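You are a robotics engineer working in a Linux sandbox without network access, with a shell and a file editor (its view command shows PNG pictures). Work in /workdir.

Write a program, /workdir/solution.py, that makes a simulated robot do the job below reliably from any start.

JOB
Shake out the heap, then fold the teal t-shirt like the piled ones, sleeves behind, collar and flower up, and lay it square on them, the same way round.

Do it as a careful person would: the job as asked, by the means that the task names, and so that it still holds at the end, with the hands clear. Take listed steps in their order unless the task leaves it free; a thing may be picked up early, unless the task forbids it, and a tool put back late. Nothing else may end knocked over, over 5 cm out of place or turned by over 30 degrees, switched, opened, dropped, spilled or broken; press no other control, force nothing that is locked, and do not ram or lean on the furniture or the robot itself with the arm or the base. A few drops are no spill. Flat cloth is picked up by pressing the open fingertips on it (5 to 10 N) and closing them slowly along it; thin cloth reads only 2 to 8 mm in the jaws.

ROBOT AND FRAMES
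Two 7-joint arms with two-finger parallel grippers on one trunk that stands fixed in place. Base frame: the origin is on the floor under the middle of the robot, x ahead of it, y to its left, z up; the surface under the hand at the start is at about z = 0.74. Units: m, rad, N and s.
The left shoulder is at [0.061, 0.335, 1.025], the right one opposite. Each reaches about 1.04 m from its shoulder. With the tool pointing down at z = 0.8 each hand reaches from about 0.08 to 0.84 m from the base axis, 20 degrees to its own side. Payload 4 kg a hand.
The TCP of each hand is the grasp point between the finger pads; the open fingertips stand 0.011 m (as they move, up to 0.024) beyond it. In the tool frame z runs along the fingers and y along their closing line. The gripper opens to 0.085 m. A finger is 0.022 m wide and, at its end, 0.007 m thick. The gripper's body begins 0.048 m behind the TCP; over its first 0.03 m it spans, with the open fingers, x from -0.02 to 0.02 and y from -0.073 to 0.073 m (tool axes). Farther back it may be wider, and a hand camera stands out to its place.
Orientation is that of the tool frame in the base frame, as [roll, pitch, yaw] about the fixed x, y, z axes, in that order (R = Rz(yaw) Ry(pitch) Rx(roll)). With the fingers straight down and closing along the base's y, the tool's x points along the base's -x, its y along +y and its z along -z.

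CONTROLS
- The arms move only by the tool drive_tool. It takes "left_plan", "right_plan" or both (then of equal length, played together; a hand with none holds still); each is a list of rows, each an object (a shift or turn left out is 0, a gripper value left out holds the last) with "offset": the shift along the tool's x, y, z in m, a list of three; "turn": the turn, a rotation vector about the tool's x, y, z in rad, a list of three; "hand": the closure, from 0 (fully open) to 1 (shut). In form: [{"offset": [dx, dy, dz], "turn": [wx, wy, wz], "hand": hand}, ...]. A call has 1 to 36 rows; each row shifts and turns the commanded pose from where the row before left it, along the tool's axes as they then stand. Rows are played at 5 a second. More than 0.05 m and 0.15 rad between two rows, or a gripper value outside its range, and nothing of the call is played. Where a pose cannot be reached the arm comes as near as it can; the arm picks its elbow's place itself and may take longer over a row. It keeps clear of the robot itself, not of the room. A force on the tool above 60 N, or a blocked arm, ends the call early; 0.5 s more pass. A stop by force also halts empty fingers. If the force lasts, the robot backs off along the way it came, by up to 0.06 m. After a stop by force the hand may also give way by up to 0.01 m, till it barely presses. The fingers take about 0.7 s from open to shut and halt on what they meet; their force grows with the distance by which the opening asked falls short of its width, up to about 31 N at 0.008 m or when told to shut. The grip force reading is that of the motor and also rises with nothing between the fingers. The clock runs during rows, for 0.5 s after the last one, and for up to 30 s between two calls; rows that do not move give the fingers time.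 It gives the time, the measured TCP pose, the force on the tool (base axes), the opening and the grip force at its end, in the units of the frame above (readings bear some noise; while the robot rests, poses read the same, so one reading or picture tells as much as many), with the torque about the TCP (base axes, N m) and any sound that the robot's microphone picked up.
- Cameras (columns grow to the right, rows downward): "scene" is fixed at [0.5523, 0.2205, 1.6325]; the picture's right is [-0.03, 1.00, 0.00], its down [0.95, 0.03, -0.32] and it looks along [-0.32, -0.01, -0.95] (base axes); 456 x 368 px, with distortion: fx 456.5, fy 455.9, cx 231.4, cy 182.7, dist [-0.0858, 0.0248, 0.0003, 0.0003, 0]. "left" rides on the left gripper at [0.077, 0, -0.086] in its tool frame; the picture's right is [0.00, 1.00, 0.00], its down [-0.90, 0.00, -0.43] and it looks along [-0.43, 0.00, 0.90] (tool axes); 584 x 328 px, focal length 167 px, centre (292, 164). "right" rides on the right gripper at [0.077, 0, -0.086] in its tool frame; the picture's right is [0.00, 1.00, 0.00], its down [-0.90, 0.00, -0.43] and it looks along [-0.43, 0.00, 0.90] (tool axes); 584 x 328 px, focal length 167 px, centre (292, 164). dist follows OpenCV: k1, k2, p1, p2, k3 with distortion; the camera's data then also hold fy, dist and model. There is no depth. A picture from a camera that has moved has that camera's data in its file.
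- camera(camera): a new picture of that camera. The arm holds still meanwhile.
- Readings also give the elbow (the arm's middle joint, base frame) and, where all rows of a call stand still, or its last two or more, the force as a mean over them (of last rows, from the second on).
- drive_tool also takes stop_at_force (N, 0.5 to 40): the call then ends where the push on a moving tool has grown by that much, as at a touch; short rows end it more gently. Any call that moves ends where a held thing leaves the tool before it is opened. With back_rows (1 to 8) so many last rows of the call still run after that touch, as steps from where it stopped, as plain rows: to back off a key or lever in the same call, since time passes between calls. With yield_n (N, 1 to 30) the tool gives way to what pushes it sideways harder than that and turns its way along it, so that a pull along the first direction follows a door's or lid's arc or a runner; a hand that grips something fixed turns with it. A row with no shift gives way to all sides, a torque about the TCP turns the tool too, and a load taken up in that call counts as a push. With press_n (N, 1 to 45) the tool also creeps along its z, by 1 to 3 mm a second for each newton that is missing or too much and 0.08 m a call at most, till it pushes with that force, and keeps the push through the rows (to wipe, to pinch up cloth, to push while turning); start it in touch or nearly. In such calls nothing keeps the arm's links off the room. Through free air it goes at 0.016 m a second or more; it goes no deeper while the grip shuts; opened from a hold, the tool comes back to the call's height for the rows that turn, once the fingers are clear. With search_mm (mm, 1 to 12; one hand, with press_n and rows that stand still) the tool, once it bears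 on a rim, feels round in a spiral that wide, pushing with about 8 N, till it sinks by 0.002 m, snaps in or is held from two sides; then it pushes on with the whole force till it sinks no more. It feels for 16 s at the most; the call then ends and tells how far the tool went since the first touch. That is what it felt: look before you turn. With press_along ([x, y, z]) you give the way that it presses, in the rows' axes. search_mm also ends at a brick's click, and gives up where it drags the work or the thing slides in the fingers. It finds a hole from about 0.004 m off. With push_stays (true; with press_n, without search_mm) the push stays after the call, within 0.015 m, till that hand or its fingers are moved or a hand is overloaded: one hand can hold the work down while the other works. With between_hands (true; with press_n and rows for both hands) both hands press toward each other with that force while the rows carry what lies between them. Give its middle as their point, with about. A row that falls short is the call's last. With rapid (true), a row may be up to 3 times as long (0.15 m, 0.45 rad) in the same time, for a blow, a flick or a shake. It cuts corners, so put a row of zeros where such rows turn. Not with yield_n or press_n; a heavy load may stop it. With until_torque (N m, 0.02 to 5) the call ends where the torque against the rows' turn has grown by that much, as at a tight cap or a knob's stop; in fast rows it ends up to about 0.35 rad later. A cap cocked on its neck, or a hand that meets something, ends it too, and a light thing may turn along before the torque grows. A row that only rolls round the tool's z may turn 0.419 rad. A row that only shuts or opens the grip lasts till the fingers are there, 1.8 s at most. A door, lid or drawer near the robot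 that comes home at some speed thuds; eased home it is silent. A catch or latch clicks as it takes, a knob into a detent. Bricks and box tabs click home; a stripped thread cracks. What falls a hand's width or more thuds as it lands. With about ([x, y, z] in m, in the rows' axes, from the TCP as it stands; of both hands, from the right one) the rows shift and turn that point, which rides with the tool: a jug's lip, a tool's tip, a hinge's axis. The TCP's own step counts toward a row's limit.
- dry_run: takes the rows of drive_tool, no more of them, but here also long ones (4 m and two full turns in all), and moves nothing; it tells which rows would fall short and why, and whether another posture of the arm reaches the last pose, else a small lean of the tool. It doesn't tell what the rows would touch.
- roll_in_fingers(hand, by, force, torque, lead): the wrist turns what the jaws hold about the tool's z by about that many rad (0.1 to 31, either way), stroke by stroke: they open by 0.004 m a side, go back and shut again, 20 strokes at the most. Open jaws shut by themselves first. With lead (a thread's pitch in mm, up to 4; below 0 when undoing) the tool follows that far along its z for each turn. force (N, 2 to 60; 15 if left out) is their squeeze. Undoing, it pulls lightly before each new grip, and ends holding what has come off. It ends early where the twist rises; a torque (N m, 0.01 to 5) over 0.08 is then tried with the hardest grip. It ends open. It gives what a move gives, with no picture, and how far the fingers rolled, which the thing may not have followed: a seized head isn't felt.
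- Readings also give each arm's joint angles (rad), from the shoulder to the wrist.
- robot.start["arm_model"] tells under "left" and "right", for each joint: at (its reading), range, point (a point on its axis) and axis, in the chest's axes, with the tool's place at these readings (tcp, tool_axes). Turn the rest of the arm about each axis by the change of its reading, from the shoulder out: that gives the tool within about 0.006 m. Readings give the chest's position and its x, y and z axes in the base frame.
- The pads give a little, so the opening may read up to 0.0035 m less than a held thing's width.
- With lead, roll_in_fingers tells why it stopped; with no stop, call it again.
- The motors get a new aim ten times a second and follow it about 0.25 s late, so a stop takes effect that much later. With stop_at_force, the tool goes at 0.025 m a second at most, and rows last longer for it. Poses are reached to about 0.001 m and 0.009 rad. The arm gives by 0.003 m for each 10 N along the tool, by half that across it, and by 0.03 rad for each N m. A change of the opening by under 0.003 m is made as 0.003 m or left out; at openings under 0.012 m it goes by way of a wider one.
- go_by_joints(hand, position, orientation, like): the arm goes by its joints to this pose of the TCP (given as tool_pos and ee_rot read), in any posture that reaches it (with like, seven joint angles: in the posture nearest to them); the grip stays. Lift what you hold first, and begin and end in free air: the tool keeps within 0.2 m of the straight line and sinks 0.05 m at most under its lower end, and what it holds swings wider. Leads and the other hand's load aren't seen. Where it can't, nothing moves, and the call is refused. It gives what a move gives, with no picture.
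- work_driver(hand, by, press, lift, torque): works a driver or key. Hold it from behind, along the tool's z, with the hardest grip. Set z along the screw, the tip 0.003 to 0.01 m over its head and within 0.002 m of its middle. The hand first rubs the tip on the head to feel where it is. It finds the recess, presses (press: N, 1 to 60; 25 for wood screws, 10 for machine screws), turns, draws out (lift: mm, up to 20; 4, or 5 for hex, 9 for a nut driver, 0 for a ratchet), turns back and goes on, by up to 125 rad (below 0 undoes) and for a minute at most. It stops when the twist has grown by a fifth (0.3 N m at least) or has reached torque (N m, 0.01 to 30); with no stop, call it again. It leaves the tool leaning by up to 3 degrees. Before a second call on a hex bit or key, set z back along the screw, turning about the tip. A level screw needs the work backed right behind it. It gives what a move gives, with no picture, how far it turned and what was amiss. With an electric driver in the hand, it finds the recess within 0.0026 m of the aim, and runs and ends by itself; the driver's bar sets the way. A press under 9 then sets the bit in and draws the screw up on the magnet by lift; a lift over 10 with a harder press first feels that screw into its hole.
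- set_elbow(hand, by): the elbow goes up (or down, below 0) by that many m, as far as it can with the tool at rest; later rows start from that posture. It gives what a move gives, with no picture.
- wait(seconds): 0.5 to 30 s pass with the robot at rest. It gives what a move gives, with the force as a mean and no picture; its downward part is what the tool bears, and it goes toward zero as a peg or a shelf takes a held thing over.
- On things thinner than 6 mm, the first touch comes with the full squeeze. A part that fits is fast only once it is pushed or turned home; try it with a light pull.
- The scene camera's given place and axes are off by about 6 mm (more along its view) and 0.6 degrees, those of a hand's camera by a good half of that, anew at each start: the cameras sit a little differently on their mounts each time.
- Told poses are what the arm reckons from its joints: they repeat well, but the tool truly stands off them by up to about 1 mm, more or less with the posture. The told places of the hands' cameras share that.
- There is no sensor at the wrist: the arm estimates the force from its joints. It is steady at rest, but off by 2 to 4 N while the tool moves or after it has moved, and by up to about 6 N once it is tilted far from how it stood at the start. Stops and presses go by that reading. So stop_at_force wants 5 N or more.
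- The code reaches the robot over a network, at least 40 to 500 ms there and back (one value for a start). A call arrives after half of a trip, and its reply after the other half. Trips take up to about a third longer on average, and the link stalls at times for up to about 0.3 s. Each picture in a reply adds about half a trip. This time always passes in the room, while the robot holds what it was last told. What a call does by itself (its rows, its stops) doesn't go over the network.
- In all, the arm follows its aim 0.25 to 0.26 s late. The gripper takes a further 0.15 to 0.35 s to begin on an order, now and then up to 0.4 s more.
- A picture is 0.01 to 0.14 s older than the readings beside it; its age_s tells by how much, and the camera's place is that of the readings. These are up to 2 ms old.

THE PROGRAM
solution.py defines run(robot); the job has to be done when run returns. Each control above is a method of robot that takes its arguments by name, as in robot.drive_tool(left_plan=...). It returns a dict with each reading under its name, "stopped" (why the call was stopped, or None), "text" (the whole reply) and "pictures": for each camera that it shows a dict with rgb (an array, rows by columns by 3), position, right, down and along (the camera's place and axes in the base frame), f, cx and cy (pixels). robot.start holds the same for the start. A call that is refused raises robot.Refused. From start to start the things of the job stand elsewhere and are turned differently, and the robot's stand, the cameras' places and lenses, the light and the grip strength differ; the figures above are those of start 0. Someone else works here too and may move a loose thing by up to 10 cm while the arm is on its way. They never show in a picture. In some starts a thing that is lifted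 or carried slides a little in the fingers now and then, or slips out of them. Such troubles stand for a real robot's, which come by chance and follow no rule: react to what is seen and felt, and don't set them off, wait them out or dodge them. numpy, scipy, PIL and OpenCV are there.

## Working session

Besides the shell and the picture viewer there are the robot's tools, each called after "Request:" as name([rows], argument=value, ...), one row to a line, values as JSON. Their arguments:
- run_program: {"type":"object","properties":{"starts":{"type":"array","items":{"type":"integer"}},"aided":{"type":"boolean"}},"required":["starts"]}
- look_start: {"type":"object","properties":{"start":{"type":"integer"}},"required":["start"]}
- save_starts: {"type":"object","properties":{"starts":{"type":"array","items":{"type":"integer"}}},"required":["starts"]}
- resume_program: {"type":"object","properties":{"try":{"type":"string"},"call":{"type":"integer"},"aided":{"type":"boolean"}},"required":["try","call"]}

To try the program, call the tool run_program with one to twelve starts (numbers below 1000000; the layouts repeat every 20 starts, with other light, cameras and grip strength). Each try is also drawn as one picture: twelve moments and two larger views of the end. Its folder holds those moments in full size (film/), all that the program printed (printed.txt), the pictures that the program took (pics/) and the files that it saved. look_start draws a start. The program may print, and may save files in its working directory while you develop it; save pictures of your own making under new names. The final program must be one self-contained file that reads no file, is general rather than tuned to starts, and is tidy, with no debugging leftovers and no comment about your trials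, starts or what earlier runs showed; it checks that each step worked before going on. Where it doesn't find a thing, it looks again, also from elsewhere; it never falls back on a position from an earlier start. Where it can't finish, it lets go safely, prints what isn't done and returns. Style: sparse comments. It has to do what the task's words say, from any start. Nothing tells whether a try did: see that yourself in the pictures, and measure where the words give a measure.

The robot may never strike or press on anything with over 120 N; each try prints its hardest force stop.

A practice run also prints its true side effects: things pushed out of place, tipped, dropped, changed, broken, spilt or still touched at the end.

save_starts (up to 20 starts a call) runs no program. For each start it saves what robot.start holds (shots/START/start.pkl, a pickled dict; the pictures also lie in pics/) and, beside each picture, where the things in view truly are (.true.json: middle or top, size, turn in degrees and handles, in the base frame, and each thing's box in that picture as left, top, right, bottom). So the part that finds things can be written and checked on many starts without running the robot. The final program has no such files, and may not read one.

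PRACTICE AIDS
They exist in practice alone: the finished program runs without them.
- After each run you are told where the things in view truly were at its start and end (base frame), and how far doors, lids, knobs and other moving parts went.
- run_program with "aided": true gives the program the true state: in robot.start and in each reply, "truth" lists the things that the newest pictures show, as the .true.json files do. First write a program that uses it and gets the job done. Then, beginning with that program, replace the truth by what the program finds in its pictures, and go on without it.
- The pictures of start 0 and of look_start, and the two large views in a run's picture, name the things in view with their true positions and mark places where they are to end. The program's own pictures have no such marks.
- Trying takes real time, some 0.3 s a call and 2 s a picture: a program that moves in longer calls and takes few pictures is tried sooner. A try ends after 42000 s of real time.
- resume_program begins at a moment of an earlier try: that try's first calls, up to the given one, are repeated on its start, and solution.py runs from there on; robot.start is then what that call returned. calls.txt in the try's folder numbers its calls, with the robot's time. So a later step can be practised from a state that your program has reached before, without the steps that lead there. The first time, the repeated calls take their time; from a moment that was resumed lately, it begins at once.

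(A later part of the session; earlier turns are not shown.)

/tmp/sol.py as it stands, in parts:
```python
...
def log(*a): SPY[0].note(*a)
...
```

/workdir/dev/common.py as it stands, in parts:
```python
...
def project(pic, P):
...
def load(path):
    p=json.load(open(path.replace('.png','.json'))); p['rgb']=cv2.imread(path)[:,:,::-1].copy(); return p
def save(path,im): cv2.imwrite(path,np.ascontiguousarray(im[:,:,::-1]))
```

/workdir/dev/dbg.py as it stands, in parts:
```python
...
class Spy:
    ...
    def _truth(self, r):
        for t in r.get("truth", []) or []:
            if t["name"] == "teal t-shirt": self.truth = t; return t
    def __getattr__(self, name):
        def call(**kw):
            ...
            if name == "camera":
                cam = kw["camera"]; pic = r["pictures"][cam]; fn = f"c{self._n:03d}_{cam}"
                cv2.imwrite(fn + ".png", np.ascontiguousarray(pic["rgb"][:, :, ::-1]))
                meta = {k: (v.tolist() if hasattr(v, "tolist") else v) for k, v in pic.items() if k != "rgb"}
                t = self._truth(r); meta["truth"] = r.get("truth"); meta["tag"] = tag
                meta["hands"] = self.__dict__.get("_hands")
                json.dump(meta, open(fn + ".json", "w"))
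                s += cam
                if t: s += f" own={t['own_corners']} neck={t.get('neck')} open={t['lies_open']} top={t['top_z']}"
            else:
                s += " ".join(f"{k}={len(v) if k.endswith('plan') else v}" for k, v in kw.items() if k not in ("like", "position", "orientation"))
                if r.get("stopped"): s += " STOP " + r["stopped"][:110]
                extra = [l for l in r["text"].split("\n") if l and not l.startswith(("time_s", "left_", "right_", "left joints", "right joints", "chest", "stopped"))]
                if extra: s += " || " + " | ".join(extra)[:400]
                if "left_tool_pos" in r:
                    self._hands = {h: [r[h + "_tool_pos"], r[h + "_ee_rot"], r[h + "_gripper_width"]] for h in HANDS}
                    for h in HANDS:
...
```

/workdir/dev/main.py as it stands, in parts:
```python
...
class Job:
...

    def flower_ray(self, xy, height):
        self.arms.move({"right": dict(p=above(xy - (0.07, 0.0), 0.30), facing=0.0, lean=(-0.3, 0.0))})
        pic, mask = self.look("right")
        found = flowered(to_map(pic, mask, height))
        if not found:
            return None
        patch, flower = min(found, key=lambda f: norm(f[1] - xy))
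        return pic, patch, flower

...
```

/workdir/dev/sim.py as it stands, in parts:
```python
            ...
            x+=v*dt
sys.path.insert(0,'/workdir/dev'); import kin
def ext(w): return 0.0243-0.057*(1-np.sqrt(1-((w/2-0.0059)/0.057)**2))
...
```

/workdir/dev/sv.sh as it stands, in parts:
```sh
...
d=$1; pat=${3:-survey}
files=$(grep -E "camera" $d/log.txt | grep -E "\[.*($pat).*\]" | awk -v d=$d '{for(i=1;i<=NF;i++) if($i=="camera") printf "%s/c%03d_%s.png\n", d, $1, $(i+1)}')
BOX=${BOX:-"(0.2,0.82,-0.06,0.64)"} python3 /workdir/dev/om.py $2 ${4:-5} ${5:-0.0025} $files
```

View /tmp/ssa.png

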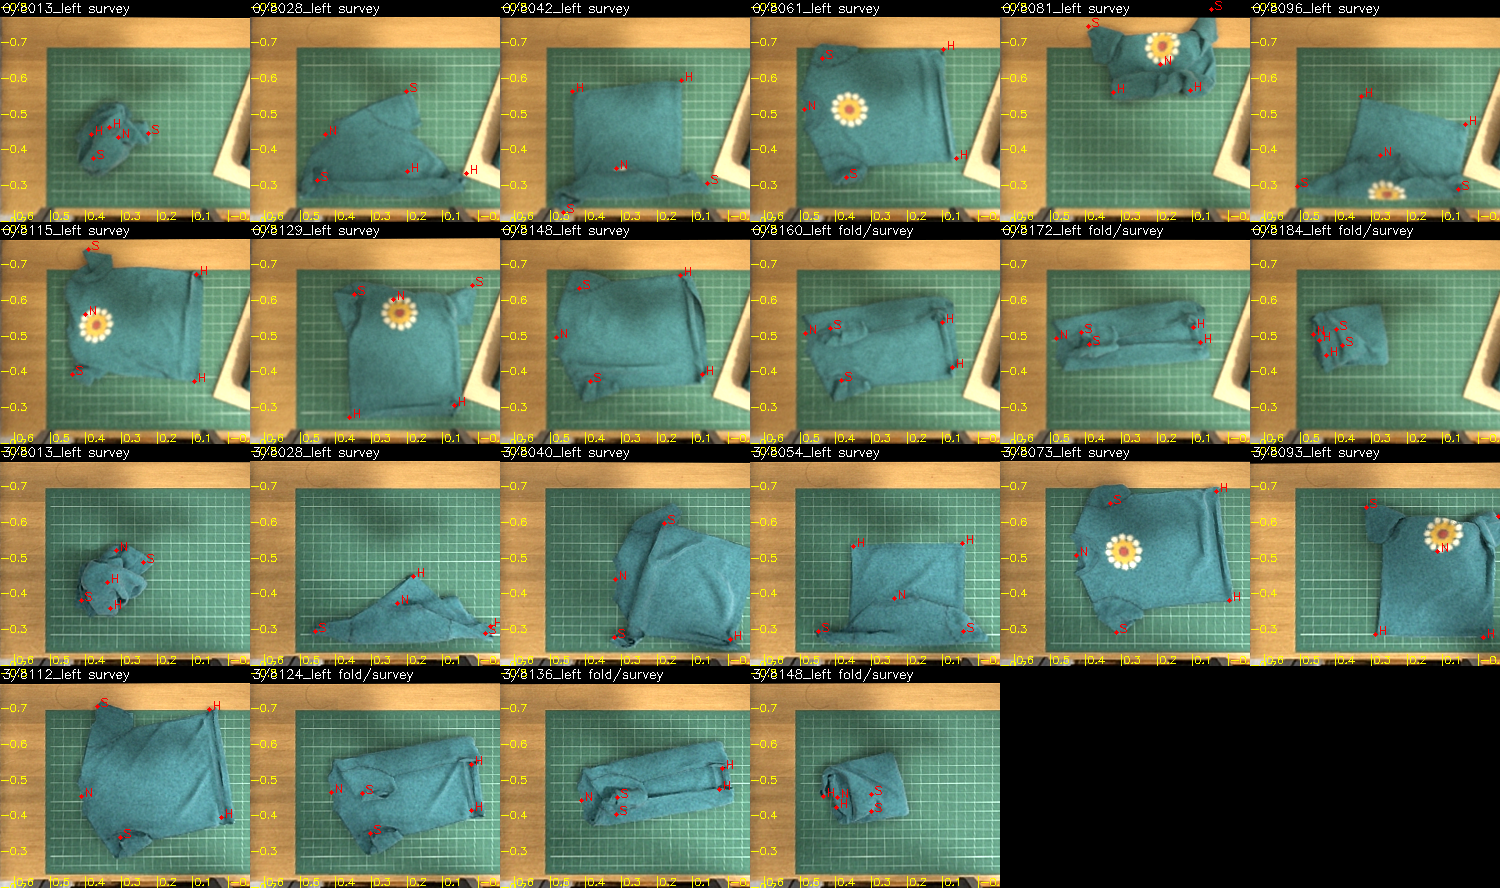

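View /tmp/ssb.png

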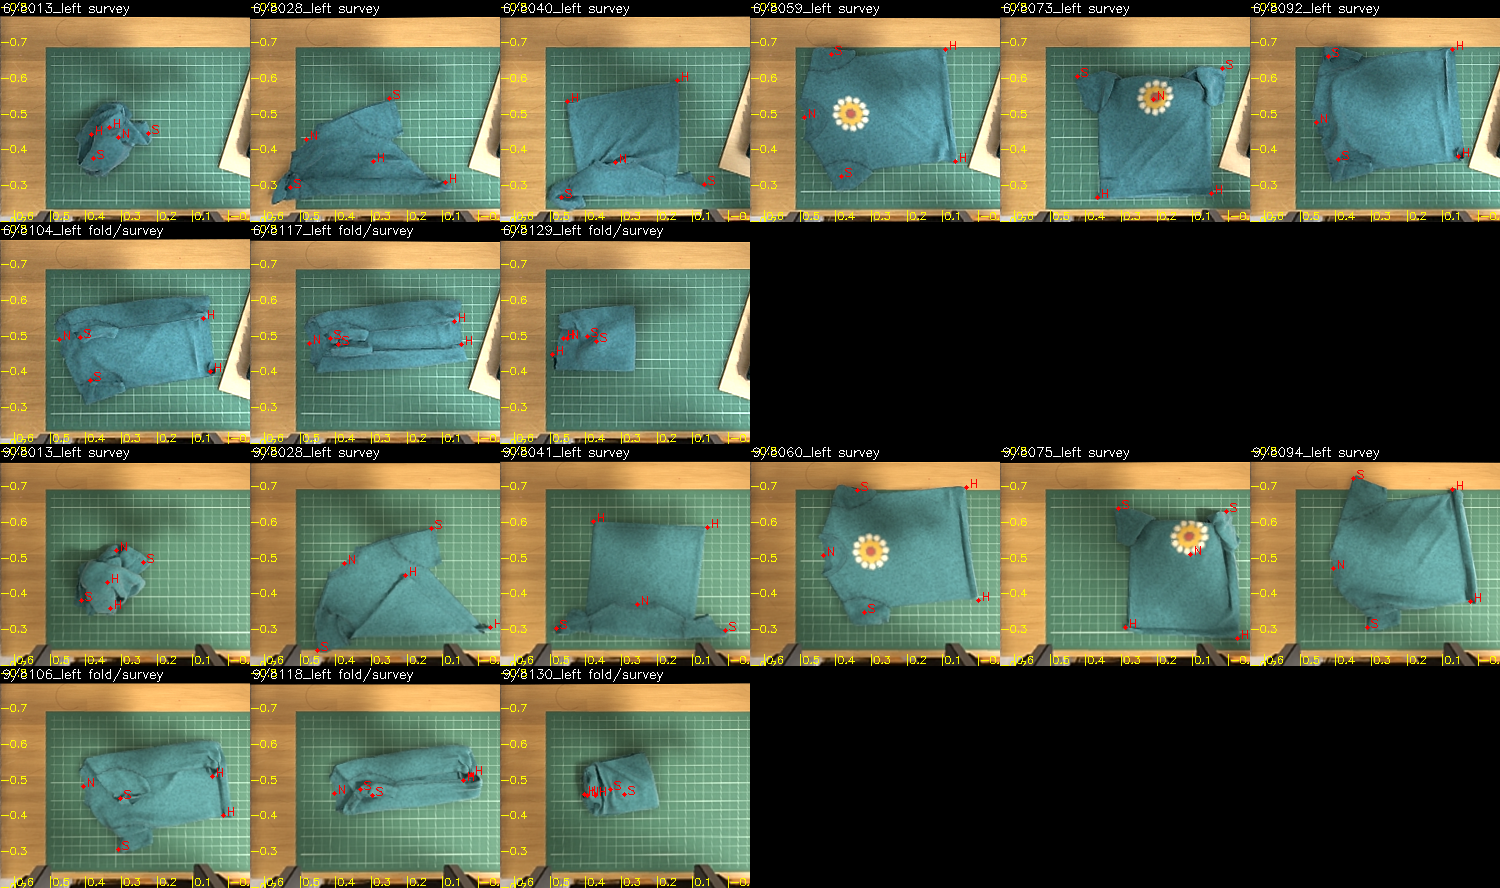

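View /tmp/ssc.png

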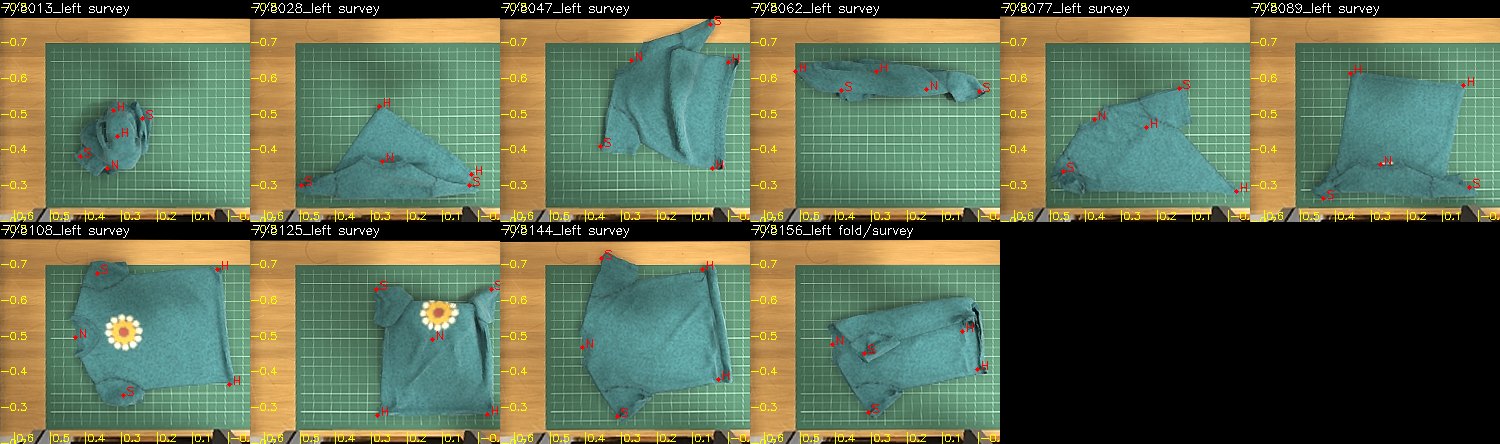

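```bash
cd /workdir; cat > dev/fin.py <<'E'
import sys,glob,re; sys.path.insert(0,'/workdir/dev')
from common import *
# fin.py out rundirs...: last right-camera view over the pile, in the pile's frame, with the true pile outline
ims=[]
for d in sys.argv[2:]:
    fs=sorted(glob.glob(d+'/c*_right.png'))
    for f in fs[::-1]:
        p=load(f)
        if 'flower_ray' in p['tag'] or 'look_over' in p['tag']: break
    n=int(d.split('start')[1].strip('/'))%20
    tr={t['name']:t for t in (p.get('truth') or [])[::-1]}
    allp=[t for t in (p.get('truth') or []) if t['name'].startswith('folded')]
    if allp: pile=max(allp,key=lambda t:t['centre'][2]); c=np.array(pile['centre'][:2]); a=np.radians(pile['yaw']+90)
    else:
        m=re.findall(r'# pile \[(.*), (.*)\] (\S+)',open(d+'/log.txt').read())[-1]; c=np.array([float(m[0]),float(m[1])]); a=np.radians(float(m[2]))
    res=0.0008; S,T=np.meshgrid(np.arange(0.18,-0.18,-res),np.arange(0.15,-0.15,-res),indexing='ij'); u=np.array([np.cos(a),np.sin(a)]); v=np.array([-u[1],u[0]])
    P=c+S[...,None]*u+T[...,None]*v; U,V=project(p,np.dstack([P,np.full_like(S,0.808)]))
    im=cv2.remap(p['rgb'],U.astype('f4'),V.astype('f4'),cv2.INTER_CUBIC); im=np.clip(im*(135/np.percentile(im[150:300,130:250,1],40)),0,255).astype('u1')
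    px=lambda s,t:(int((0.15-t)/res),int((0.18-s)/res))
    cv2.rectangle(im,px(0.1145,0.0945),px(-0.1145,-0.0945),(255,255,0),1); cv2.rectangle(im,px(0.1395,0.1195),px(-0.1395,-0.1195),(255,0,0),1)
    t=tr.get('teal t-shirt')
    if t:
        for k,q in zip('HHSSN',t['own_corners']+[t['neck']]):
            q=px((np.array(q[:2])-c)@u,(np.array(q[:2])-c)@v); cv2.circle(im,q,3,(255,0,0),-1); cv2.putText(im,k,(q[0]+3,q[1]),0,0.5,(255,0,0))
        cv2.putText(im,f"top {t['top_z']} open {t['lies_open']}",(4,im.shape[0]-6),0,0.5,(255,255,255),1)
    cv2.putText(im,d.split('/')[-1]+' '+f[-14:-4],(4,14),0,0.5,(255,255,255),1); ims.append(im)
cols=min(4,len(ims)) if len(ims)!=6 else 3
while len(ims)%cols: ims.append(ims[0]*0)
save(sys.argv[1],np.vstack([np.hstack(ims[i:i+cols]) for i in range(0,len(ims),cols)]))
E
python3 dev/fin.py /tmp/f.png runs/008_start{1,3,6,9}; python3 -c "
import json,glob
f=sorted(glob.glob('/workdir/runs/008_start6/c*_right.json'))[-1]; print(json.load(open(f))['truth'])"
```

```text
[{'name': 'teal t-shirt', 'centre': [0.449, -0.128, 0.805], 'corners': [[0.581, -0.078, 0.807], [0.396, -0.016, 0.809], [0.334, -0.173, 0.813], [0.515, -0.256, 0.801]], 'top_z': 0.831, 'own_corners': [[0.568, -0.134, 0.8], [0.528, -0.224, 0.799], [0.481, -0.155, 0.804], [0.506, -0.134, 0.807]], 'lies_open': 0.26, 'neck': [0.542, -0.169, 0.803]}, {'name': 'folded teal t-shirt', 'centre': [0.467, -0.147, 0.78], 'size': [0.189, 0.229, 0.021], 'yaw': -107.0, 'tilt': 0, 'foot_top_z': [0.77, 0.791]}, {'name': 'folded teal t-shirt', 'centre': [0.462, -0.155, 0.759], 'size': [0.189, 0.229, 0.021], 'yaw': -109.0, 'tilt': 0, 'foot_top_z': [0.747, 0.771]}, {'name': 'pile board', 'centre': [0.464, -0.152, 0.744], 'size': [0.28, 0.32, 0.009], 'yaw': -108.0, 'tilt': 0, 'foot_top_z':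 [0.74, 0.749]}]
```

View /tmp/f.png

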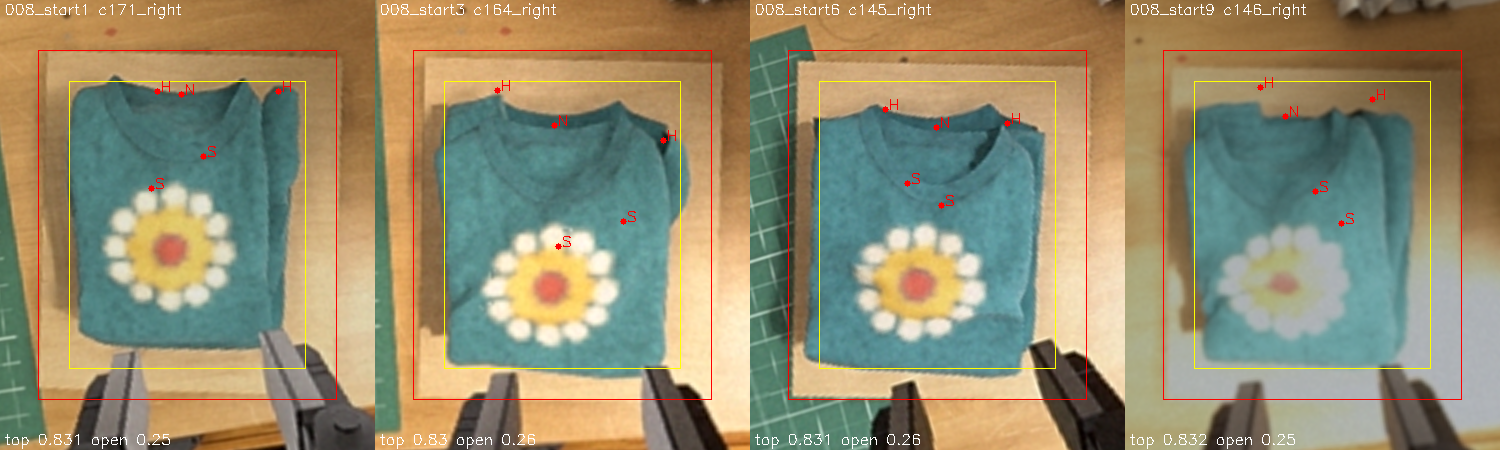

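```bash
cd /workdir; grep -h -B1 -A3 "STOP" runs/008_start*/log.txt | grep -v stretch | grep -A2 STOP | cut -c1-330; cat dev/sheet.py; echo; grep -v '^   ' runs/008_start6/log.txt | cut -c1-150 | sed -n 14,190p
```

```text
76 t=173.1 rt=3476 [lay_by_hem/spread] drive_tool left_plan=18 right_plan=18 rapid=True STOP stopped in row 12 (left hand): the arm was blocked (upper arm on something outside); the commanded pose is now || the left upper arm leant on something, up to 32 N | stops so far: 1
      l p=[0.591, 0.347, 0.972] err=[291, 0, 197],0.13 F=[2.2, 1.5, -1.3] w=0.0041 g=30.5 q=[-0.6, 0.8, -1.2, 1.4, 0.8, 1.3, 1.0] e=[0.3, 0.52, 1.32]
      r p=[0.588, 0.07, 0.971] err=[289, 1, 196],0.30 F=[-0.2, 0.1, -0.3] w=0.0036 g=30.9 q=[1.1, 0.8, 1.0, 1.2, -0.8, 1.2, -1.8] e=[0.21, -0.05, 1.31]
--
32 t=83.9 rt=1784 [next_corners/pinch] drive_tool left_plan=8 right_plan=8 STOP stopped in row 7 (left hand): the held thing left the tool; the commanded pose is now the measured one
      l p=[0.307, 0.451, 0.764] err=[2, 4, -1],0.00 F=[-1.3, 1.7, 4.5] w=0.0035 g=32.3 q=[-0.4, 0.6, 0.1, 2.4, -0.4, 0.2, -1.0] e=[0.27, 0.41, 1.38]
      r p=[0.432, 0.18, 0.768] err=[3, -2, 3],0.00 F=[-1.3, -0.8, 2.9] w=0.0043 g=12.6 q=[1.1, 1.1, 0.5, 1.1, -0.5, 1.1, -0.9] e=[0.22, 0.0, 1.23]
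--
59 t=139.0 rt=3497 [shake_out/spread] drive_tool left_plan=18 right_plan=18 rapid=True STOP stopped in row 12 (left hand): the arm was blocked; the commanded pose is now the measured one || the left forearm leant on something, up to 44 N | stops so far: 1
      l p=[0.587, 0.522, 0.97] err=[287, 0, 195],0.16 F=[0.5, -1.9, -1.9] w=0.0039 g=43.8 q=[-0.1, 0.6, 0.4, 1.4, -0.3, 1.1, -1.0] e=[0.28, 0.37, 1.38]
      r p=[0.584, -0.001, 0.965] err=[284, -1, 190],0.25 F=[-0.2, 0.6, -4.2] w=0.0027 g=43.5 q=[0.9, 0.7, 0.6, 1.3, -0.4, 1.1, 1.3] e=[0.23, -0.13, 1.35]
import sys, glob, cv2, numpy as np, json, os
# sheet.py out cols scale files...
out, cols, sc = sys.argv[1], int(sys.argv[2]), float(sys.argv[3]); ims=[]
for f in sys.argv[4:]:
    im=cv2.imread(f); c=np.zeros((328,584,3),'u1')
    if im.shape[0]!=328: im=cv2.resize(im,(int(im.shape[1]*328/im.shape[0]),328),interpolation=cv2.INTER_AREA)
    c[:,:im.shape[1]]=im[:,:584]; c=cv2.resize(c,None,fx=sc,fy=sc,interpolation=cv2.INTER_AREA)
    try: tag=json.load(open(f.replace('.png','.json'))).get('tag','')
    except Exception: tag=''
    cv2.putText(c,f.split('start')[-1][:-4]+' '+tag,(2,12),0,0.42,(0,255,255),1); ims.append(c)
while len(ims)%cols: ims.append(np.zeros_like(ims[0]))
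cv2.imwrite(out,np.vstack([np.hstack(ims[i:i+cols]) for i in range(0,len(ims),cols)]))

12 t=25.1 rt=109 [survey] drive_tool left_plan=3 right_plan=3 rapid=True
13 t=25.1 rt=110 [survey] camera left own=[[0.442, 0.383, 0.741], [0.462, 0.333, 0.742], [0.445, 0.223, 0.741], [0.377, 0.379, 0.741]] neck=[0.434, 0.
14 t=26.9 rt=118 [shake_out/pinch] drive_tool left_plan=5 rapid=True
15 t=26.9 rt=119 [shake_out/pinch/drift] camera left own=[[0.442, 0.383, 0.741], [0.462, 0.333, 0.742], [0.445, 0.223, 0.741], [0.377, 0.379, 0.741]] 
# drift left [0.002, -0.006] 0.032
16 t=36.0 rt=507 [shake_out/pinch] drive_tool left_plan=10
17 t=40.1 rt=676 [shake_out] drive_tool left_plan=14 right_plan=14 rapid=True
18 t=44.1 rt=830 [shake_out] drive_tool left_plan=13 right_plan=13 rapid=True
19 t=44.1 rt=835 [shake_out] camera right own=[[0.52, 0.188, 0.743], [0.504, 0.326, 0.773], [0.676, 0.5, 0.838], [0.476, 0.272, 0.742]] neck=[0.566, 0
20 t=45.5 rt=885 [shake_out/pinch] drive_tool right_plan=3 rapid=True
21 t=45.5 rt=888 [shake_out/pinch/drift] camera right own=[[0.52, 0.188, 0.743], [0.504, 0.326, 0.773], [0.676, 0.5, 0.838], [0.476, 0.272, 0.742]] ne
# drift right [-0.0, -0.0] 0.017
22 t=55.9 rt=1259 [shake_out/pinch] drive_tool right_plan=10
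23 t=57.9 rt=1336 [shake_out/spread] drive_tool left_plan=7 right_plan=7 rapid=True
24 t=62.0 rt=1508 [shake_out/spread/stretch] drive_tool left_plan=27 right_plan=27 stop_at_force=5 STOP stopped in row 18 (right hand): the force on t
# stretched 0.336 0.464
25 t=66.5 rt=1664 [shake_out/spread] drive_tool left_plan=19 right_plan=19 rapid=True
26 t=68.2 rt=1711 [shake_out/spread/let_go] drive_tool left_plan=3 right_plan=3
27 t=70.7 rt=1722 [survey] drive_tool left_plan=8 right_plan=8 rapid=True
28 t=70.7 rt=1723 [survey] camera left own=[[0.308, 0.093, 0.752], [0.367, 0.294, 0.743], [0.295, 0.526, 0.771], [0.544, 0.249, 0.747]] neck=[0.43, 0.
# body 0.823 0.323 0.251 193.5 [0.5, 0.393] True
29 t=73.8 rt=1734 [next_corners/pinch] drive_tool left_plan=10 right_plan=10 rapid=True
30 t=73.8 rt=1735 [next_corners/pinch/drift] camera left own=[[0.308, 0.093, 0.752], [0.367, 0.294, 0.743], [0.295, 0.526, 0.771], [0.544, 0.249, 0.74
# drift left [0.01, -0.008] 0.055
31 t=73.8 rt=1736 [next_corners/pinch/drift] camera right own=[[0.308, 0.093, 0.752], [0.367, 0.294, 0.743], [0.295, 0.526, 0.771], [0.544, 0.249, 0.7
# drift right [0.004, 0.002] 0.014
32 t=83.2 rt=2033 [next_corners/pinch] drive_tool left_plan=10 right_plan=10
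33 t=86.2 rt=2133 [next_corners/spread] drive_tool left_plan=10 right_plan=10 rapid=True
34 t=86.2 rt=2136 [next_corners/spread] camera scene own=[[0.604, 0.118, 0.845], [0.604, 0.404, 0.892], [0.596, 0.416, 1.185], [0.608, 0.066, 1.16]] n
35 t=88.9 rt=2210 [next_corners/spread/stretch] drive_tool left_plan=26 right_plan=26 stop_at_force=5 STOP stopped in row 10 (left hand): the force on
# stretched 0.349 0.406
36 t=93.2 rt=2339 [next_corners/spread] drive_tool left_plan=18 right_plan=18 rapid=True
37 t=93.2 rt=2343 [next_corners/spread] camera scene own=[[0.599, 0.143, 0.742], [0.537, 0.451, 0.753], [0.298, 0.454, 0.781], [0.3, 0.04, 0.76]] neck
38 t=95.3 rt=2387 [next_corners/spread/let_go] drive_tool left_plan=3 right_plan=3
39 t=98.0 rt=2398 [survey] drive_tool left_plan=9 right_plan=9 rapid=True
40 t=98.0 rt=2400 [survey] camera left own=[[0.595, 0.142, 0.742], [0.537, 0.451, 0.753], [0.266, 0.468, 0.741], [0.303, 0.067, 0.758]] neck=[0.366, 0
# body 0.972 0.31 0.313 190.0 [0.564, 0.306] False
# hem face down left far
41 t=100.5 rt=2406 [lay_by_hem/pinch] drive_tool left_plan=8 right_plan=8 rapid=True
42 t=100.5 rt=2407 [lay_by_hem/pinch/drift] camera left own=[[0.595, 0.142, 0.742], [0.537, 0.451, 0.753], [0.266, 0.468, 0.741], [0.303, 0.067, 0.758
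# drift left [0.008, -0.006] 0.015
43 t=100.5 rt=2408 [lay_by_hem/pinch/drift] camera right own=[[0.595, 0.142, 0.742], [0.537, 0.451, 0.753], [0.266, 0.468, 0.741], [0.303, 0.067, 0.75
# drift right [0.002, -0.0] 0.015
44 t=110.9 rt=2631 [lay_by_hem/pinch] drive_tool left_plan=10 right_plan=10
45 t=110.9 rt=2635 [lay_by_hem/pinch] camera left own=[[0.584, 0.144, 0.742], [0.54, 0.44, 0.751], [0.268, 0.467, 0.741], [0.329, 0.066, 0.757]] neck=
46 t=110.9 rt=2639 [lay_by_hem/pinch] camera right own=[[0.584, 0.144, 0.742], [0.54, 0.44, 0.751], [0.268, 0.467, 0.741], [0.329, 0.066, 0.757]] neck
47 t=113.2 rt=2695 [lay_by_hem] drive_tool left_plan=7 right_plan=7 rapid=True
48 t=113.2 rt=2697 [lay_by_hem] camera scene own=[[0.544, 0.097, 1.182], [0.54, 0.382, 1.194], [0.548, 0.397, 0.856], [0.56, 0.079, 0.864]] neck=[0.50
49 t=113.2 rt=2700 [lay_by_hem] camera right own=[[0.544, 0.097, 1.182], [0.54, 0.383, 1.194], [0.546, 0.409, 0.856], [0.554, 0.085, 0.863]] neck=[0.5
50 t=115.4 rt=2736 [lay_by_hem/stretch] drive_tool left_plan=30 right_plan=30 stop_at_force=5 STOP stopped in row 7 (left hand): the force on the tool
# stretched 0.256 0.282
51 t=119.3 rt=2823 [lay_by_hem] drive_tool left_plan=11 right_plan=11 rapid=True
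52 t=119.3 rt=2826 [lay_by_hem] camera scene own=[[0.333, 0.509, 1.143], [0.646, 0.523, 1.158], [0.664, 0.518, 0.817], [0.32, 0.513, 0.832]] neck=[0.4
53 t=119.3 rt=2829 [lay_by_hem] camera right own=[[0.333, 0.509, 1.143], [0.646, 0.523, 1.158], [0.654, 0.532, 0.816], [0.33, 0.526, 0.831]] neck=[0.4
54 t=123.5 rt=2927 [lay_by_hem] drive_tool left_plan=13 right_plan=13 rapid=True
55 t=123.5 rt=2931 [lay_by_hem] camera scene own=[[0.364, 0.072, 0.748], [0.685, 0.114, 0.753], [0.668, 0.412, 0.741], [0.327, 0.384, 0.741]] neck=[0.
56 t=123.5 rt=2935 [lay_by_hem] camera right own=[[0.364, 0.072, 0.748], [0.685, 0.114, 0.753], [0.668, 0.412, 0.741], [0.327, 0.384, 0.741]] neck=[0.
57 t=125.4 rt=2972 [lay_by_hem/let_go] drive_tool left_plan=3 right_plan=3
58 t=128.3 rt=2979 [survey] drive_tool left_plan=8 right_plan=8 rapid=True
59 t=128.3 rt=2981 [survey] camera left own=[[0.367, 0.064, 0.742], [0.681, 0.094, 0.751], [0.668, 0.411, 0.741], [0.327, 0.384, 0.741]] neck=[0.49, 0
# body 0.985 0.32 0.426 96.23 [0.53, 0.076] True
# hem face up left far
60 t=131.1 rt=2987 [lay_by_hem/pinch] drive_tool left_plan=6 right_plan=6 rapid=True
61 t=131.1 rt=2988 [lay_by_hem/pinch/drift] camera left own=[[0.367, 0.064, 0.742], [0.681, 0.094, 0.751], [0.668, 0.411, 0.741], [0.327, 0.384, 0.741
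# drift left [0.002, -0.0] 0.023
62 t=131.1 rt=2989 [lay_by_hem/pinch/drift] camera right own=[[0.367, 0.064, 0.742], [0.681, 0.094, 0.751], [0.668, 0.411, 0.741], [0.327, 0.384, 0.74
# drift right [0.004, 0.002] 0.023
63 t=137.4 rt=3083 [lay_by_hem/pinch] drive_tool left_plan=10 right_plan=10
64 t=137.4 rt=3085 [lay_by_hem/pinch] camera left own=[[0.372, 0.073, 0.748], [0.675, 0.096, 0.755], [0.67, 0.399, 0.741], [0.328, 0.369, 0.741]] neck
65 t=137.4 rt=3089 [lay_by_hem/pinch] camera right own=[[0.372, 0.073, 0.748], [0.674, 0.096, 0.755], [0.67, 0.399, 0.741], [0.328, 0.369, 0.741]] nec
66 t=142.1 rt=3199 [lay_by_hem/spread] drive_tool left_plan=11 right_plan=11 rapid=True
67 t=142.1 rt=3202 [lay_by_hem/spread] camera scene own=[[0.601, 0.412, 1.159], [0.601, 0.127, 1.155], [0.619, 0.126, 0.827], [0.646, 0.402, 0.842]] n
68 t=144.3 rt=3246 [lay_by_hem/spread/stretch] drive_tool left_plan=30 right_plan=30 stop_at_force=5 STOP stopped in row 8 (left hand): the force on t
# stretched 0.244 0.277
69 t=148.6 rt=3345 [lay_by_hem/spread] drive_tool left_plan=18 right_plan=18 rapid=True
70 t=148.6 rt=3348 [lay_by_hem/spread] camera scene own=[[0.297, 0.373, 0.754], [0.29, 0.041, 0.761], [0.631, 0.017, 0.748], [0.605, 0.422, 0.743]] ne
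71 t=150.7 rt=3386 [lay_by_hem/spread/let_go] drive_tool left_plan=3 right_plan=3
72 t=153.2 rt=3394 [survey] drive_tool left_plan=9 right_plan=9 rapid=True
73 t=153.2 rt=3395 [survey] camera left own=[[0.267, 0.368, 0.745], [0.278, 0.049, 0.752], [0.629, 0.017, 0.748], [0.605, 0.422, 0.743]] neck=[0.54, 0
# body 0.986 0.319 0.343 2.0 [0.267, 0.203] True
# hem face up left far
74 t=156.8 rt=3404 [lay_by_hem/pinch] drive_tool left_plan=7 right_plan=7 rapid=True
75 t=156.8 rt=3405 [lay_by_hem/pinch/drift] camera left own=[[0.267, 0.368, 0.745], [0.278, 0.049, 0.752], [0.629, 0.017, 0.748], [0.605, 0.422, 0.743
# drift left [0.006, -0.002] 0.021
76 t=156.8 rt=3406 [lay_by_hem/pinch/drift] camera right own=[[0.267, 0.368, 0.745], [0.278, 0.049, 0.752], [0.629, 0.017, 0.748], [0.605, 0.422, 0.74
# drift right [0.004, 0.002] 0.021
77 t=166.6 rt=3665 [lay_by_hem/pinch] drive_tool left_plan=10 right_plan=10
78 t=166.6 rt=3670 [lay_by_hem/pinch] camera left own=[[0.275, 0.362, 0.743], [0.281, 0.051, 0.758], [0.61, 0.012, 0.75], [0.587, 0.427, 0.743]] neck=
79 t=166.6 rt=3674 [lay_by_hem/pinch] camera right own=[[0.275, 0.362, 0.743], [0.281, 0.051, 0.758], [0.61, 0.012, 0.75], [0.587, 0.427, 0.743]] neck
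80 t=170.2 rt=3790 [lay_by_hem] drive_tool left_plan=8 right_plan=8 rapid=True
81 t=170.2 rt=3793 [lay_by_hem] camera scene own=[[0.523, 0.388, 1.173], [0.528, 0.096, 1.194], [0.551, 0.093, 0.863], [0.477, 0.408, 0.871]] neck=[0.
82 t=170.2 rt=3797 [lay_by_hem] camera right own=[[0.523, 0.388, 1.173], [0.528, 0.096, 1.194], [0.563, 0.094, 0.863], [0.487, 0.414, 0.87]] neck=[0.5
83 t=172.5 rt=3853 [lay_by_hem/stretch] drive_tool left_plan=30 right_plan=30 stop_at_force=5 STOP stopped in row 7 (left hand): the force on the tool
# stretched 0.254 0.285
84 t=175.4 rt=3939 [lay_by_hem] drive_tool left_plan=11 right_plan=11 rapid=True
85 t=175.4 rt=3942 [lay_by_hem] camera scene own=[[0.654, 0.539, 1.143], [0.328, 0.505, 1.162], [0.308, 0.587, 0.843], [0.656, 0.633, 0.839]] neck=[0.
86 t=175.4 rt=3946 [lay_by_hem] camera right own=[[0.653, 0.54, 1.143], [0.328, 0.505, 1.16], [0.308, 0.581, 0.839], [0.678, 0.595, 0.827]] neck=[0.47
87 t=178.8 rt=4048 [lay_by_hem] drive_tool left_plan=13 right_plan=13 rapid=True
88 t=178.8 rt=4051 [lay_by_hem] camera scene own=[[0.69, 0.129, 0.742], [0.366, 0.088, 0.761], [0.374, 0.391, 0.762], [0.662, 0.421, 0.766]] neck=[0.4
89 t=178.8 rt=4056 [lay_by_hem] camera right own=[[0.69, 0.13, 0.742], [0.365, 0.088, 0.76], [0.374, 0.391, 0.762], [0.662, 0.422, 0.766]] neck=[0.477
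90 t=180.8 rt=4095 [lay_by_hem/let_go] drive_tool left_plan=3 right_plan=3
91 t=183.7 rt=4114 [survey] drive_tool left_plan=8 right_plan=8 rapid=True
92 t=183.7 rt=4115 [survey] camera left own=[[0.682, 0.073, 0.759], [0.382, 0.055, 0.761], [0.374, 0.391, 0.762], [0.662, 0.421, 0.766]] neck=[0.477, 
# body 0.988 0.319 0.416 95.73 [0.529, 0.054] False
# side -1 {left: [0.358, -0.167], right: [0.02, -0.144]} {left: [-0.154, -0.015], right: [-0.11, -0.011]}
93 t=186.7 rt=4124 [fold/fold_side/pinch] drive_tool left_plan=7 right_plan=7 rapid=True
94 t=186.7 rt=4125 [fold_side/pinch/drift] camera left own=[[0.682, 0.073, 0.759], [0.382, 0.055, 0.761], [0.374, 0.391, 0.762], [0.662, 0.421, 0.766]
# drift left [0.006, -0.004] 0.017
95 t=186.7 rt=4126 [fold_side/pinch/drift] camera right own=[[0.682, 0.073, 0.759], [0.382, 0.055, 0.761], [0.374, 0.391, 0.762], [0.662, 0.421, 0.766
# drift right [0.002, -0.0] 0.015
96 t=197.8 rt=4450 [fold/fold_side/pinch] drive_tool left_plan=10 right_plan=10
97 t=197.8 rt=4455 [fold/fold_side/pinch] camera left own=[[0.673, 0.077, 0.763], [0.401, 0.05, 0.761], [0.375, 0.388, 0.759], [0.666, 0.436, 0.762]] 
98 t=197.8 rt=4460 [fold/fold_side/pinch] camera right own=[[0.673, 0.077, 0.763], [0.401, 0.05, 0.761], [0.375, 0.388, 0.759], [0.666, 0.436, 0.762]]
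99 t=200.2 rt=4535 [fold/fold_side/fold_over] drive_tool left_plan=8 right_plan=8
100 t=200.2 rt=4538 [fold/fold_side/fold_over] camera scene own=[[0.564, 0.072, 0.78], [0.401, 0.05, 0.76], [0.375, 0.388, 0.759], [0.512, 0.421, 0.77
101 t=200.2 rt=4543 [fold/fold_side/fold_over] camera right own=[[0.564, 0.072, 0.78], [0.401, 0.05, 0.76], [0.375, 0.388, 0.759], [0.512, 0.421, 0.77
102 t=202.9 rt=4599 [fold_side/fold_over/let_go] drive_tool left_plan=3 right_plan=3
103 t=206.2 rt=4610 [fold/survey] drive_tool left_plan=9 right_plan=9 rapid=True
104 t=206.2 rt=4612 [fold/survey] camera left own=[[0.55, 0.069, 0.754], [0.401, 0.05, 0.76], [0.375, 0.388, 0.759], [0.497, 0.414, 0.766]] neck=[0.49
# after side 0.971 0.235 0.432 95.23 [0.502, 0.05]
# side 1 {left: [0.361, 0.133], right: [0.018, 0.099]} {left: [0.14, 0.013], right: [0.072, 0.007]}
105 t=209.1 rt=4621 [fold/fold_side/pinch] drive_tool left_plan=7 right_plan=7 rapid=True
106 t=209.1 rt=4622 [fold_side/pinch/drift] camera left own=[[0.55, 0.069, 0.754], [0.401, 0.05, 0.76], [0.375, 0.388, 0.759], [0.497, 0.414, 0.766]] 
# drift left [0.006, -0.004] 0.023
107 t=209.1 rt=4623 [fold_side/pinch/drift] camera right own=[[0.55, 0.069, 0.754], [0.401, 0.05, 0.76], [0.375, 0.388, 0.759], [0.497, 0.414, 0.766]]
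# drift right [0.002, -0.0] 0.019
108 t=211.4 rt=4655 [fold/fold_side/pinch] drive_tool left_plan=4 right_plan=4
109 t=219.0 rt=4903 [fold/fold_side/pinch] drive_tool left_plan=6 right_plan=6 press_n=7
110 t=219.0 rt=4906 [fold/fold_side/pinch] camera left own=[[0.542, 0.069, 0.752], [0.407, 0.047, 0.756], [0.349, 0.383, 0.743], [0.486, 0.416, 0.765]
111 t=219.0 rt=4913 [fold/fold_side/pinch] camera right own=[[0.542, 0.069, 0.752], [0.407, 0.047, 0.756], [0.349, 0.383, 0.743], [0.486, 0.416, 0.765
112 t=221.4 rt=4991 [fold/fold_side/fold_over] drive_tool left_plan=8 right_plan=8
113 t=221.4 rt=4995 [fold/fold_side/fold_over] camera scene own=[[0.54, 0.067, 0.752], [0.47, 0.051, 0.769], [0.471, 0.391, 0.756], [0.486, 0.415, 0.7
114 t=221.4 rt=4999 [fold/fold_side/fold_over] camera right own=[[0.54, 0.067, 0.752], [0.47, 0.051, 0.769], [0.471, 0.391, 0.756], [0.486, 0.415, 0.7
115 t=223.8 rt=5044 [fold_side/fold_over/let_go] drive_tool left_plan=3 right_plan=3
116 t=226.2 rt=5051 [fold/survey] drive_tool left_plan=9 right_plan=9 rapid=True
117 t=226.2 rt=5052 [fold/survey] camera left own=[[0.54, 0.067, 0.752], [0.478, 0.049, 0.752], [0.478, 0.392, 0.754], [0.494, 0.416, 0.759]] neck=[0.
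# after side 0.956 0.183 0.436 95.23 [0.518, 0.05]
118 t=228.6 rt=5058 [fold/pinch] drive_tool left_plan=7 right_plan=7 rapid=True
119 t=228.6 rt=5059 [fold/pinch/drift] camera left own=[[0.54, 0.067, 0.752], [0.478, 0.049, 0.752], [0.478, 0.392, 0.754], [0.494, 0.416, 0.759]] nec
# drift left [-0.002, -0.0] 0.029
120 t=228.6 rt=5060 [fold/pinch/drift] camera right own=[[0.54, 0.067, 0.752], [0.478, 0.049, 0.752], [0.478, 0.392, 0.754], [0.494, 0.416, 0.759]] ne
# drift right [0.002, 0.004] 0.02
121 t=237.2 rt=5289 [fold/pinch] drive_tool left_plan=10 right_plan=10
122 t=237.2 rt=5292 [fold/pinch] camera left own=[[0.546, 0.052, 0.747], [0.465, 0.051, 0.769], [0.484, 0.373, 0.754], [0.5, 0.397, 0.759]] neck=[0.49
123 t=237.2 rt=5296 [fold/pinch] camera right own=[[0.546, 0.052, 0.747], [0.465, 0.051, 0.769], [0.484, 0.373, 0.754], [0.5, 0.397, 0.759]] neck=[0.4
124 t=241.2 rt=5431 [fold/fold_over] drive_tool left_plan=16 right_plan=16
125 t=241.2 rt=5435 [fold/fold_over] camera scene own=[[0.496, 0.462, 0.767], [0.435, 0.439, 0.781], [0.484, 0.378, 0.752], [0.498, 0.402, 0.753]] nec
126 t=241.2 rt=5440 [fold/fold_over] camera right own=[[0.496, 0.461, 0.767], [0.435, 0.438, 0.779], [0.484, 0.378, 0.752], [0.498, 0.402, 0.753]] nec
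127 t=243.2 rt=5510 [fold/fold_over/let_go] drive_tool left_plan=3 right_plan=3
128 t=246.1 rt=5533 [fold/survey] drive_tool left_plan=9 right_plan=9 rapid=True
129 t=246.1 rt=5535 [fold/survey] camera left own=[[0.494, 0.463, 0.752], [0.449, 0.493, 0.746], [0.485, 0.371, 0.753], [0.5, 0.394, 0.754]] neck=[0.4
# after hem 0.952 0.18 0.222 89.23 [0.493, 0.265]
130 t=248.3 rt=5542 [place/pinch] drive_tool left_plan=7 right_plan=7 rapid=True
131 t=248.3 rt=5543 [place/pinch/drift] camera left own=[[0.494, 0.463, 0.752], [0.449, 0.493, 0.746], [0.485, 0.371, 0.753], [0.5, 0.394, 0.754]] nec
# drift left [-0.004, -0.004] 0.021
132 t=248.3 rt=5545 [place/pinch/drift] camera right own=[[0.494, 0.463, 0.752], [0.449, 0.493, 0.746], [0.485, 0.371, 0.753], [0.5, 0.394, 0.754]] ne
# drift right [0.002, 0.004] 0.01
133 t=257.3 rt=5981 [place/pinch] drive_tool left_plan=10 right_plan=10
134 t=257.3 rt=5985 [place/pinch] camera left own=[[0.5, 0.453, 0.748], [0.453, 0.48, 0.745], [0.486, 0.361, 0.753], [0.505, 0.384, 0.755]] neck=[0.50
135 t=257.3 rt=5990 [place/pinch] camera right own=[[0.5, 0.453, 0.748], [0.453, 0.48, 0.745], [0.486, 0.361, 0.753], [0.505, 0.384, 0.755]] neck=[0.5
136 t=263.5 rt=6247 [place] drive_tool left_plan=23 right_plan=23
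137 t=263.5 rt=6250 [place] camera scene own=[[0.616, -0.172, 0.834], [0.568, -0.239, 0.833], [0.603, -0.2, 0.92], [0.611, -0.181, 0.901]] neck=[0.622
138 t=263.5 rt=6257 [place] camera right own=[[0.606, -0.167, 0.834], [0.565, -0.237, 0.833], [0.6, -0.198, 0.92], [0.606, -0.179, 0.901]] neck=[0.616
139 t=266.6 rt=6411 [place] drive_tool left_plan=12 right_plan=12
140 t=266.6 rt=6415 [place] camera scene own=[[0.567, -0.133, 0.8], [0.528, -0.223, 0.803], [0.48, -0.155, 0.806], [0.506, -0.134, 0.808]] neck=[0.541
141 t=266.6 rt=6423 [place] camera right own=[[0.567, -0.133, 0.8], [0.528, -0.223, 0.803], [0.48, -0.155, 0.806], [0.506, -0.134, 0.808]] neck=[0.541
142 t=270.8 rt=6587 [place/let_go] drive_tool left_plan=3 right_plan=3
143 t=273.6 rt=6598 [place] drive_tool left_plan=8 right_plan=8 rapid=True
144 t=276.3 rt=6607 [place/flower_ray] drive_tool right_plan=6 rapid=True
145 t=276.3 rt=6609 [place/flower_ray] camera right own=[[0.568, -0.134, 0.8], [0.528, -0.224, 0.799], [0.481, -0.155, 0.804], [0.506, -0.134, 0.807]]
146 t=276.3 rt=6610 [place] camera left own=[[0.568, -0.134, 0.8], [0.528, -0.224, 0.799], [0.481, -0.155, 0.804], [0.506, -0.134, 0.807]] neck=[0.542
```

```bash
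cd /workdir; python3 - <<'E'
import pickle,cv2,numpy as np
ims=[]
for n in range(20):
    p=pickle.load(open(f'shots/{n}/start.pkl','rb'))['pictures']['scene']
    print(n,np.round(p['position'],2),np.round(p['along'],2),np.round(p['right'],2),round(p['f']))
    im=cv2.resize(p['rgb'][:,:,::-1],(300,242)); cv2.putText(im,str(n),(5,20),0,0.7,(0,255,255),2); ims.append(im)
cv2.imwrite('/tmp/a.png',np.vstack([np.hstack(ims[i:i+5]) for i in range(0,20,5)]))
E
grep -A3 -E "^(5[5-9]) " runs/008_start7/log.txt | cut -c1-200; grep -A3 -E "^(7[1-6]) " runs/008_start0/log.txt | grep -v camera | cut -c1-200
```

```text
0 [0.55 0.22 1.63] [-0.32 -0.01 -0.95] [-0.03  1.    0.  ] 456
1 [0.17 0.22 1.63] [ 0.28 -0.06 -0.96] [-0.2  -0.98  0.  ] 456
2 [0.17 0.2  1.64] [ 0.24  0.2  -0.95] [ 0.63 -0.78  0.  ] 456
3 [0.58 0.34 1.63] [-0.34 -0.15 -0.93] [-0.4   0.92  0.  ] 456
4 [0.28 0.17 1.65] [ 0.12  0.18 -0.98] [ 0.85 -0.53  0.  ] 456
5 [0.61 0.31 1.61] [-0.39 -0.08 -0.92] [-0.2   0.98  0.  ] 426
6 [0.19 0.19 1.64] [ 0.27  0.07 -0.96] [ 0.26 -0.97  0.  ] 456
7 [0.19 0.19 1.67] [ 0.26  0.04 -0.96] [ 0.17 -0.99  0.  ] 456
8 [0.47 0.31 1.67] [-0.12 -0.16 -0.98] [-0.79  0.61  0.  ] 456
9 [0.36 0.17 1.69] [-0.05  0.26 -0.96] [0.98 0.19 0.  ] 456
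10 [0.3  0.37 1.68] [ 0.08 -0.27 -0.96] [-0.95 -0.3   0.  ] 456
11 [0.59 0.17 1.62] [-0.35  0.15 -0.93] [0.39 0.92 0.  ] 456
12 [0.48 0.34 1.68] [-0.15 -0.2  -0.97] [-0.8  0.6  0. ] 456
13 [0.58 0.26 1.64] [-0.34 -0.02 -0.94] [-0.05  1.    0.  ] 428
14 [0.2  0.17 1.66] [ 0.2   0.22 -0.95] [ 0.74 -0.67  0.  ] 456
15 [0.54 0.19 1.63] [-0.27  0.13 -0.95] [0.42 0.91 0.  ] 433
16 [0.58 0.22 1.64] [-0.34  0.03 -0.94] [0.08 1.   0.  ] 430
17 [0.16 0.19 1.66] [ 0.29 -0.01 -0.96] [-0.04 -1.    0.  ] 456
18 [0.62 0.28 1.62] [-0.36 -0.13 -0.92] [-0.33  0.94  0.  ] 456
19 [0.32 0.23 1.65] [ 0.07  0.14 -0.99] [ 0.88 -0.48  0.  ] 456
55 t=120.2 rt=2824 [shake_out/pinch/drift] camera right own=[[0.686, 0.526, 0.868], [0.639, 0.297, 0.749], [0.492, 0.082, 0.752], [0.586, 0.321, 0.741]] neck=[0.488, 0.18, 0.742] open=0.32 top=0.868
# drift right [-0.0, -0.0] 0.011
56 t=129.6 rt=3067 [shake_out/pinch] drive_tool right_plan=8
      r p=[0.499, 0.095, 0.765] err=[0, -4, -1],0.01 F=[0.3, -1.7, 0.7] w=0.0027 g=43.9 q=[1.0, 1.0, 0.6, 1.2, -0.6, 1.1, 1.1] e=[0.25, -0.02, 1.23]
57 t=132.7 rt=3194 [shake_out/spread] drive_tool left_plan=7 right_plan=7 rapid=True
      l p=[0.599, 0.482, 1.18] err=[-1, 2, 0],0.01 F=[1.0, -0.6, -1.9] w=0.0039 g=43.5 q=[-0.1, 0.5, 0.4, 0.7, -0.2, 1.7, -1.2] e=[0.27, 0.36, 1.39]
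      r p=[0.601, 0.039, 1.18] err=[1, -1, 0],0.02 F=[-0.9, 1.3, -0.9] w=0.0027 g=43.9 q=[0.9, 0.6, 0.7, 0.7, -0.5, 1.5, 1.2] e=[0.22, -0.15, 1.37]
58 t=136.0 rt=3390 [shake_out/spread/stretch] drive_tool left_plan=17 right_plan=17 stop_at_force=5 STOP stopped in row 13 (right hand): the force on the tool changed by as much as was asked; the comm
      l p=[0.6, 0.53, 1.18] err=[0, -30, 0],0.02 F=[0.2, -4.0, -2.1] w=0.0039 g=44.0 q=[-0.2, 0.5, 0.4, 0.8, -0.2, 1.7, -1.1] e=[0.27, 0.37, 1.39]
      r p=[0.6, -0.01, 1.179] err=[0, 30, -1],0.03 F=[-0.9, 2.9, 0.1] w=0.0027 g=44.1 q=[0.8, 0.6, 0.7, 0.8, -0.4, 1.6, 1.2] e=[0.23, -0.16, 1.37]
# stretched 0.44 0.522
59 t=139.0 rt=3497 [shake_out/spread] drive_tool left_plan=18 right_plan=18 rapid=True STOP stopped in row 12 (left hand): the arm was blocked; the commanded pose is now the measured one || the left f
      l p=[0.587, 0.522, 0.97] err=[287, 0, 195],0.16 F=[0.5, -1.9, -1.9] w=0.0039 g=43.8 q=[-0.1, 0.6, 0.4, 1.4, -0.3, 1.1, -1.0] e=[0.28, 0.37, 1.38]
      r p=[0.584, -0.001, 0.965] err=[284, -1, 190],0.25 F=[-0.2, 0.6, -4.2] w=0.0027 g=43.5 q=[0.9, 0.7, 0.6, 1.3, -0.4, 1.1, 1.3] e=[0.23, -0.13, 1.35]
# setback a move was stopped
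73 t=167.0 rt=3341 [lay_by_hem/spread] drive_tool left_plan=11 right_plan=11 rapid=True
      l p=[0.599, 0.382, 1.173] err=[-1, 1, -7],0.01 F=[0.5, 2.4, -3.3] w=0.0041 g=30.9 q=[-0.5, 0.7, -1.2, 0.7, 0.8, 1.9, 1.3] e=[0.3, 0.46, 1.34]
      r p=[0.6, 0.139, 1.174] err=[0, 0, -6],0.00 F=[0.7, -0.4, 1.0] w=0.0036 g=30.1 q=[1.1, 0.7, 1.0, 0.8, -0.8, 1.3, -2.0] e=[0.2, -0.09, 1.34]
75 t=169.9 rt=3398 [lay_by_hem/spread/stretch] drive_tool left_plan=30 right_plan=30 stop_at_force=5 STOP stopped in row 8 (left hand): the force on the tool changed by as much as was asked; the comma
      l p=[0.6, 0.408, 1.172] err=[0, -122, -8],0.09 F=[0.6, -1.7, -1.1] w=0.0041 g=30.5 q=[-0.5, 0.7, -1.2, 0.7, 0.8, 1.9, 1.4] e=[0.29, 0.48, 1.35]
      r p=[0.599, 0.114, 1.174] err=[-1, 124, -6],0.18 F=[-0.4, 3.5, 0.1] w=0.0036 g=31.0 q=[1.1, 0.7, 1.0, 0.8, -0.8, 1.4, -1.9] e=[0.2, -0.1, 1.34]
# stretched 0.242 0.277
76 t=173.1 rt=3476 [lay_by_hem/spread] drive_tool left_plan=18 right_plan=18 rapid=True STOP stopped in row 12 (left hand): the arm was blocked (upper arm on something outside); the commanded pose is 
      l p=[0.591, 0.347, 0.972] err=[291, 0, 197],0.13 F=[2.2, 1.5, -1.3] w=0.0041 g=30.5 q=[-0.6, 0.8, -1.2, 1.4, 0.8, 1.3, 1.0] e=[0.3, 0.52, 1.32]
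      r p=[0.588, 0.07, 0.971] err=[289, 1, 196],0.30 F=[-0.2, 0.1, -0.3] w=0.0036 g=30.9 q=[1.1, 0.8, 1.0, 1.2, -0.8, 1.2, -1.8] e=[0.21, -0.05, 1.31]
```

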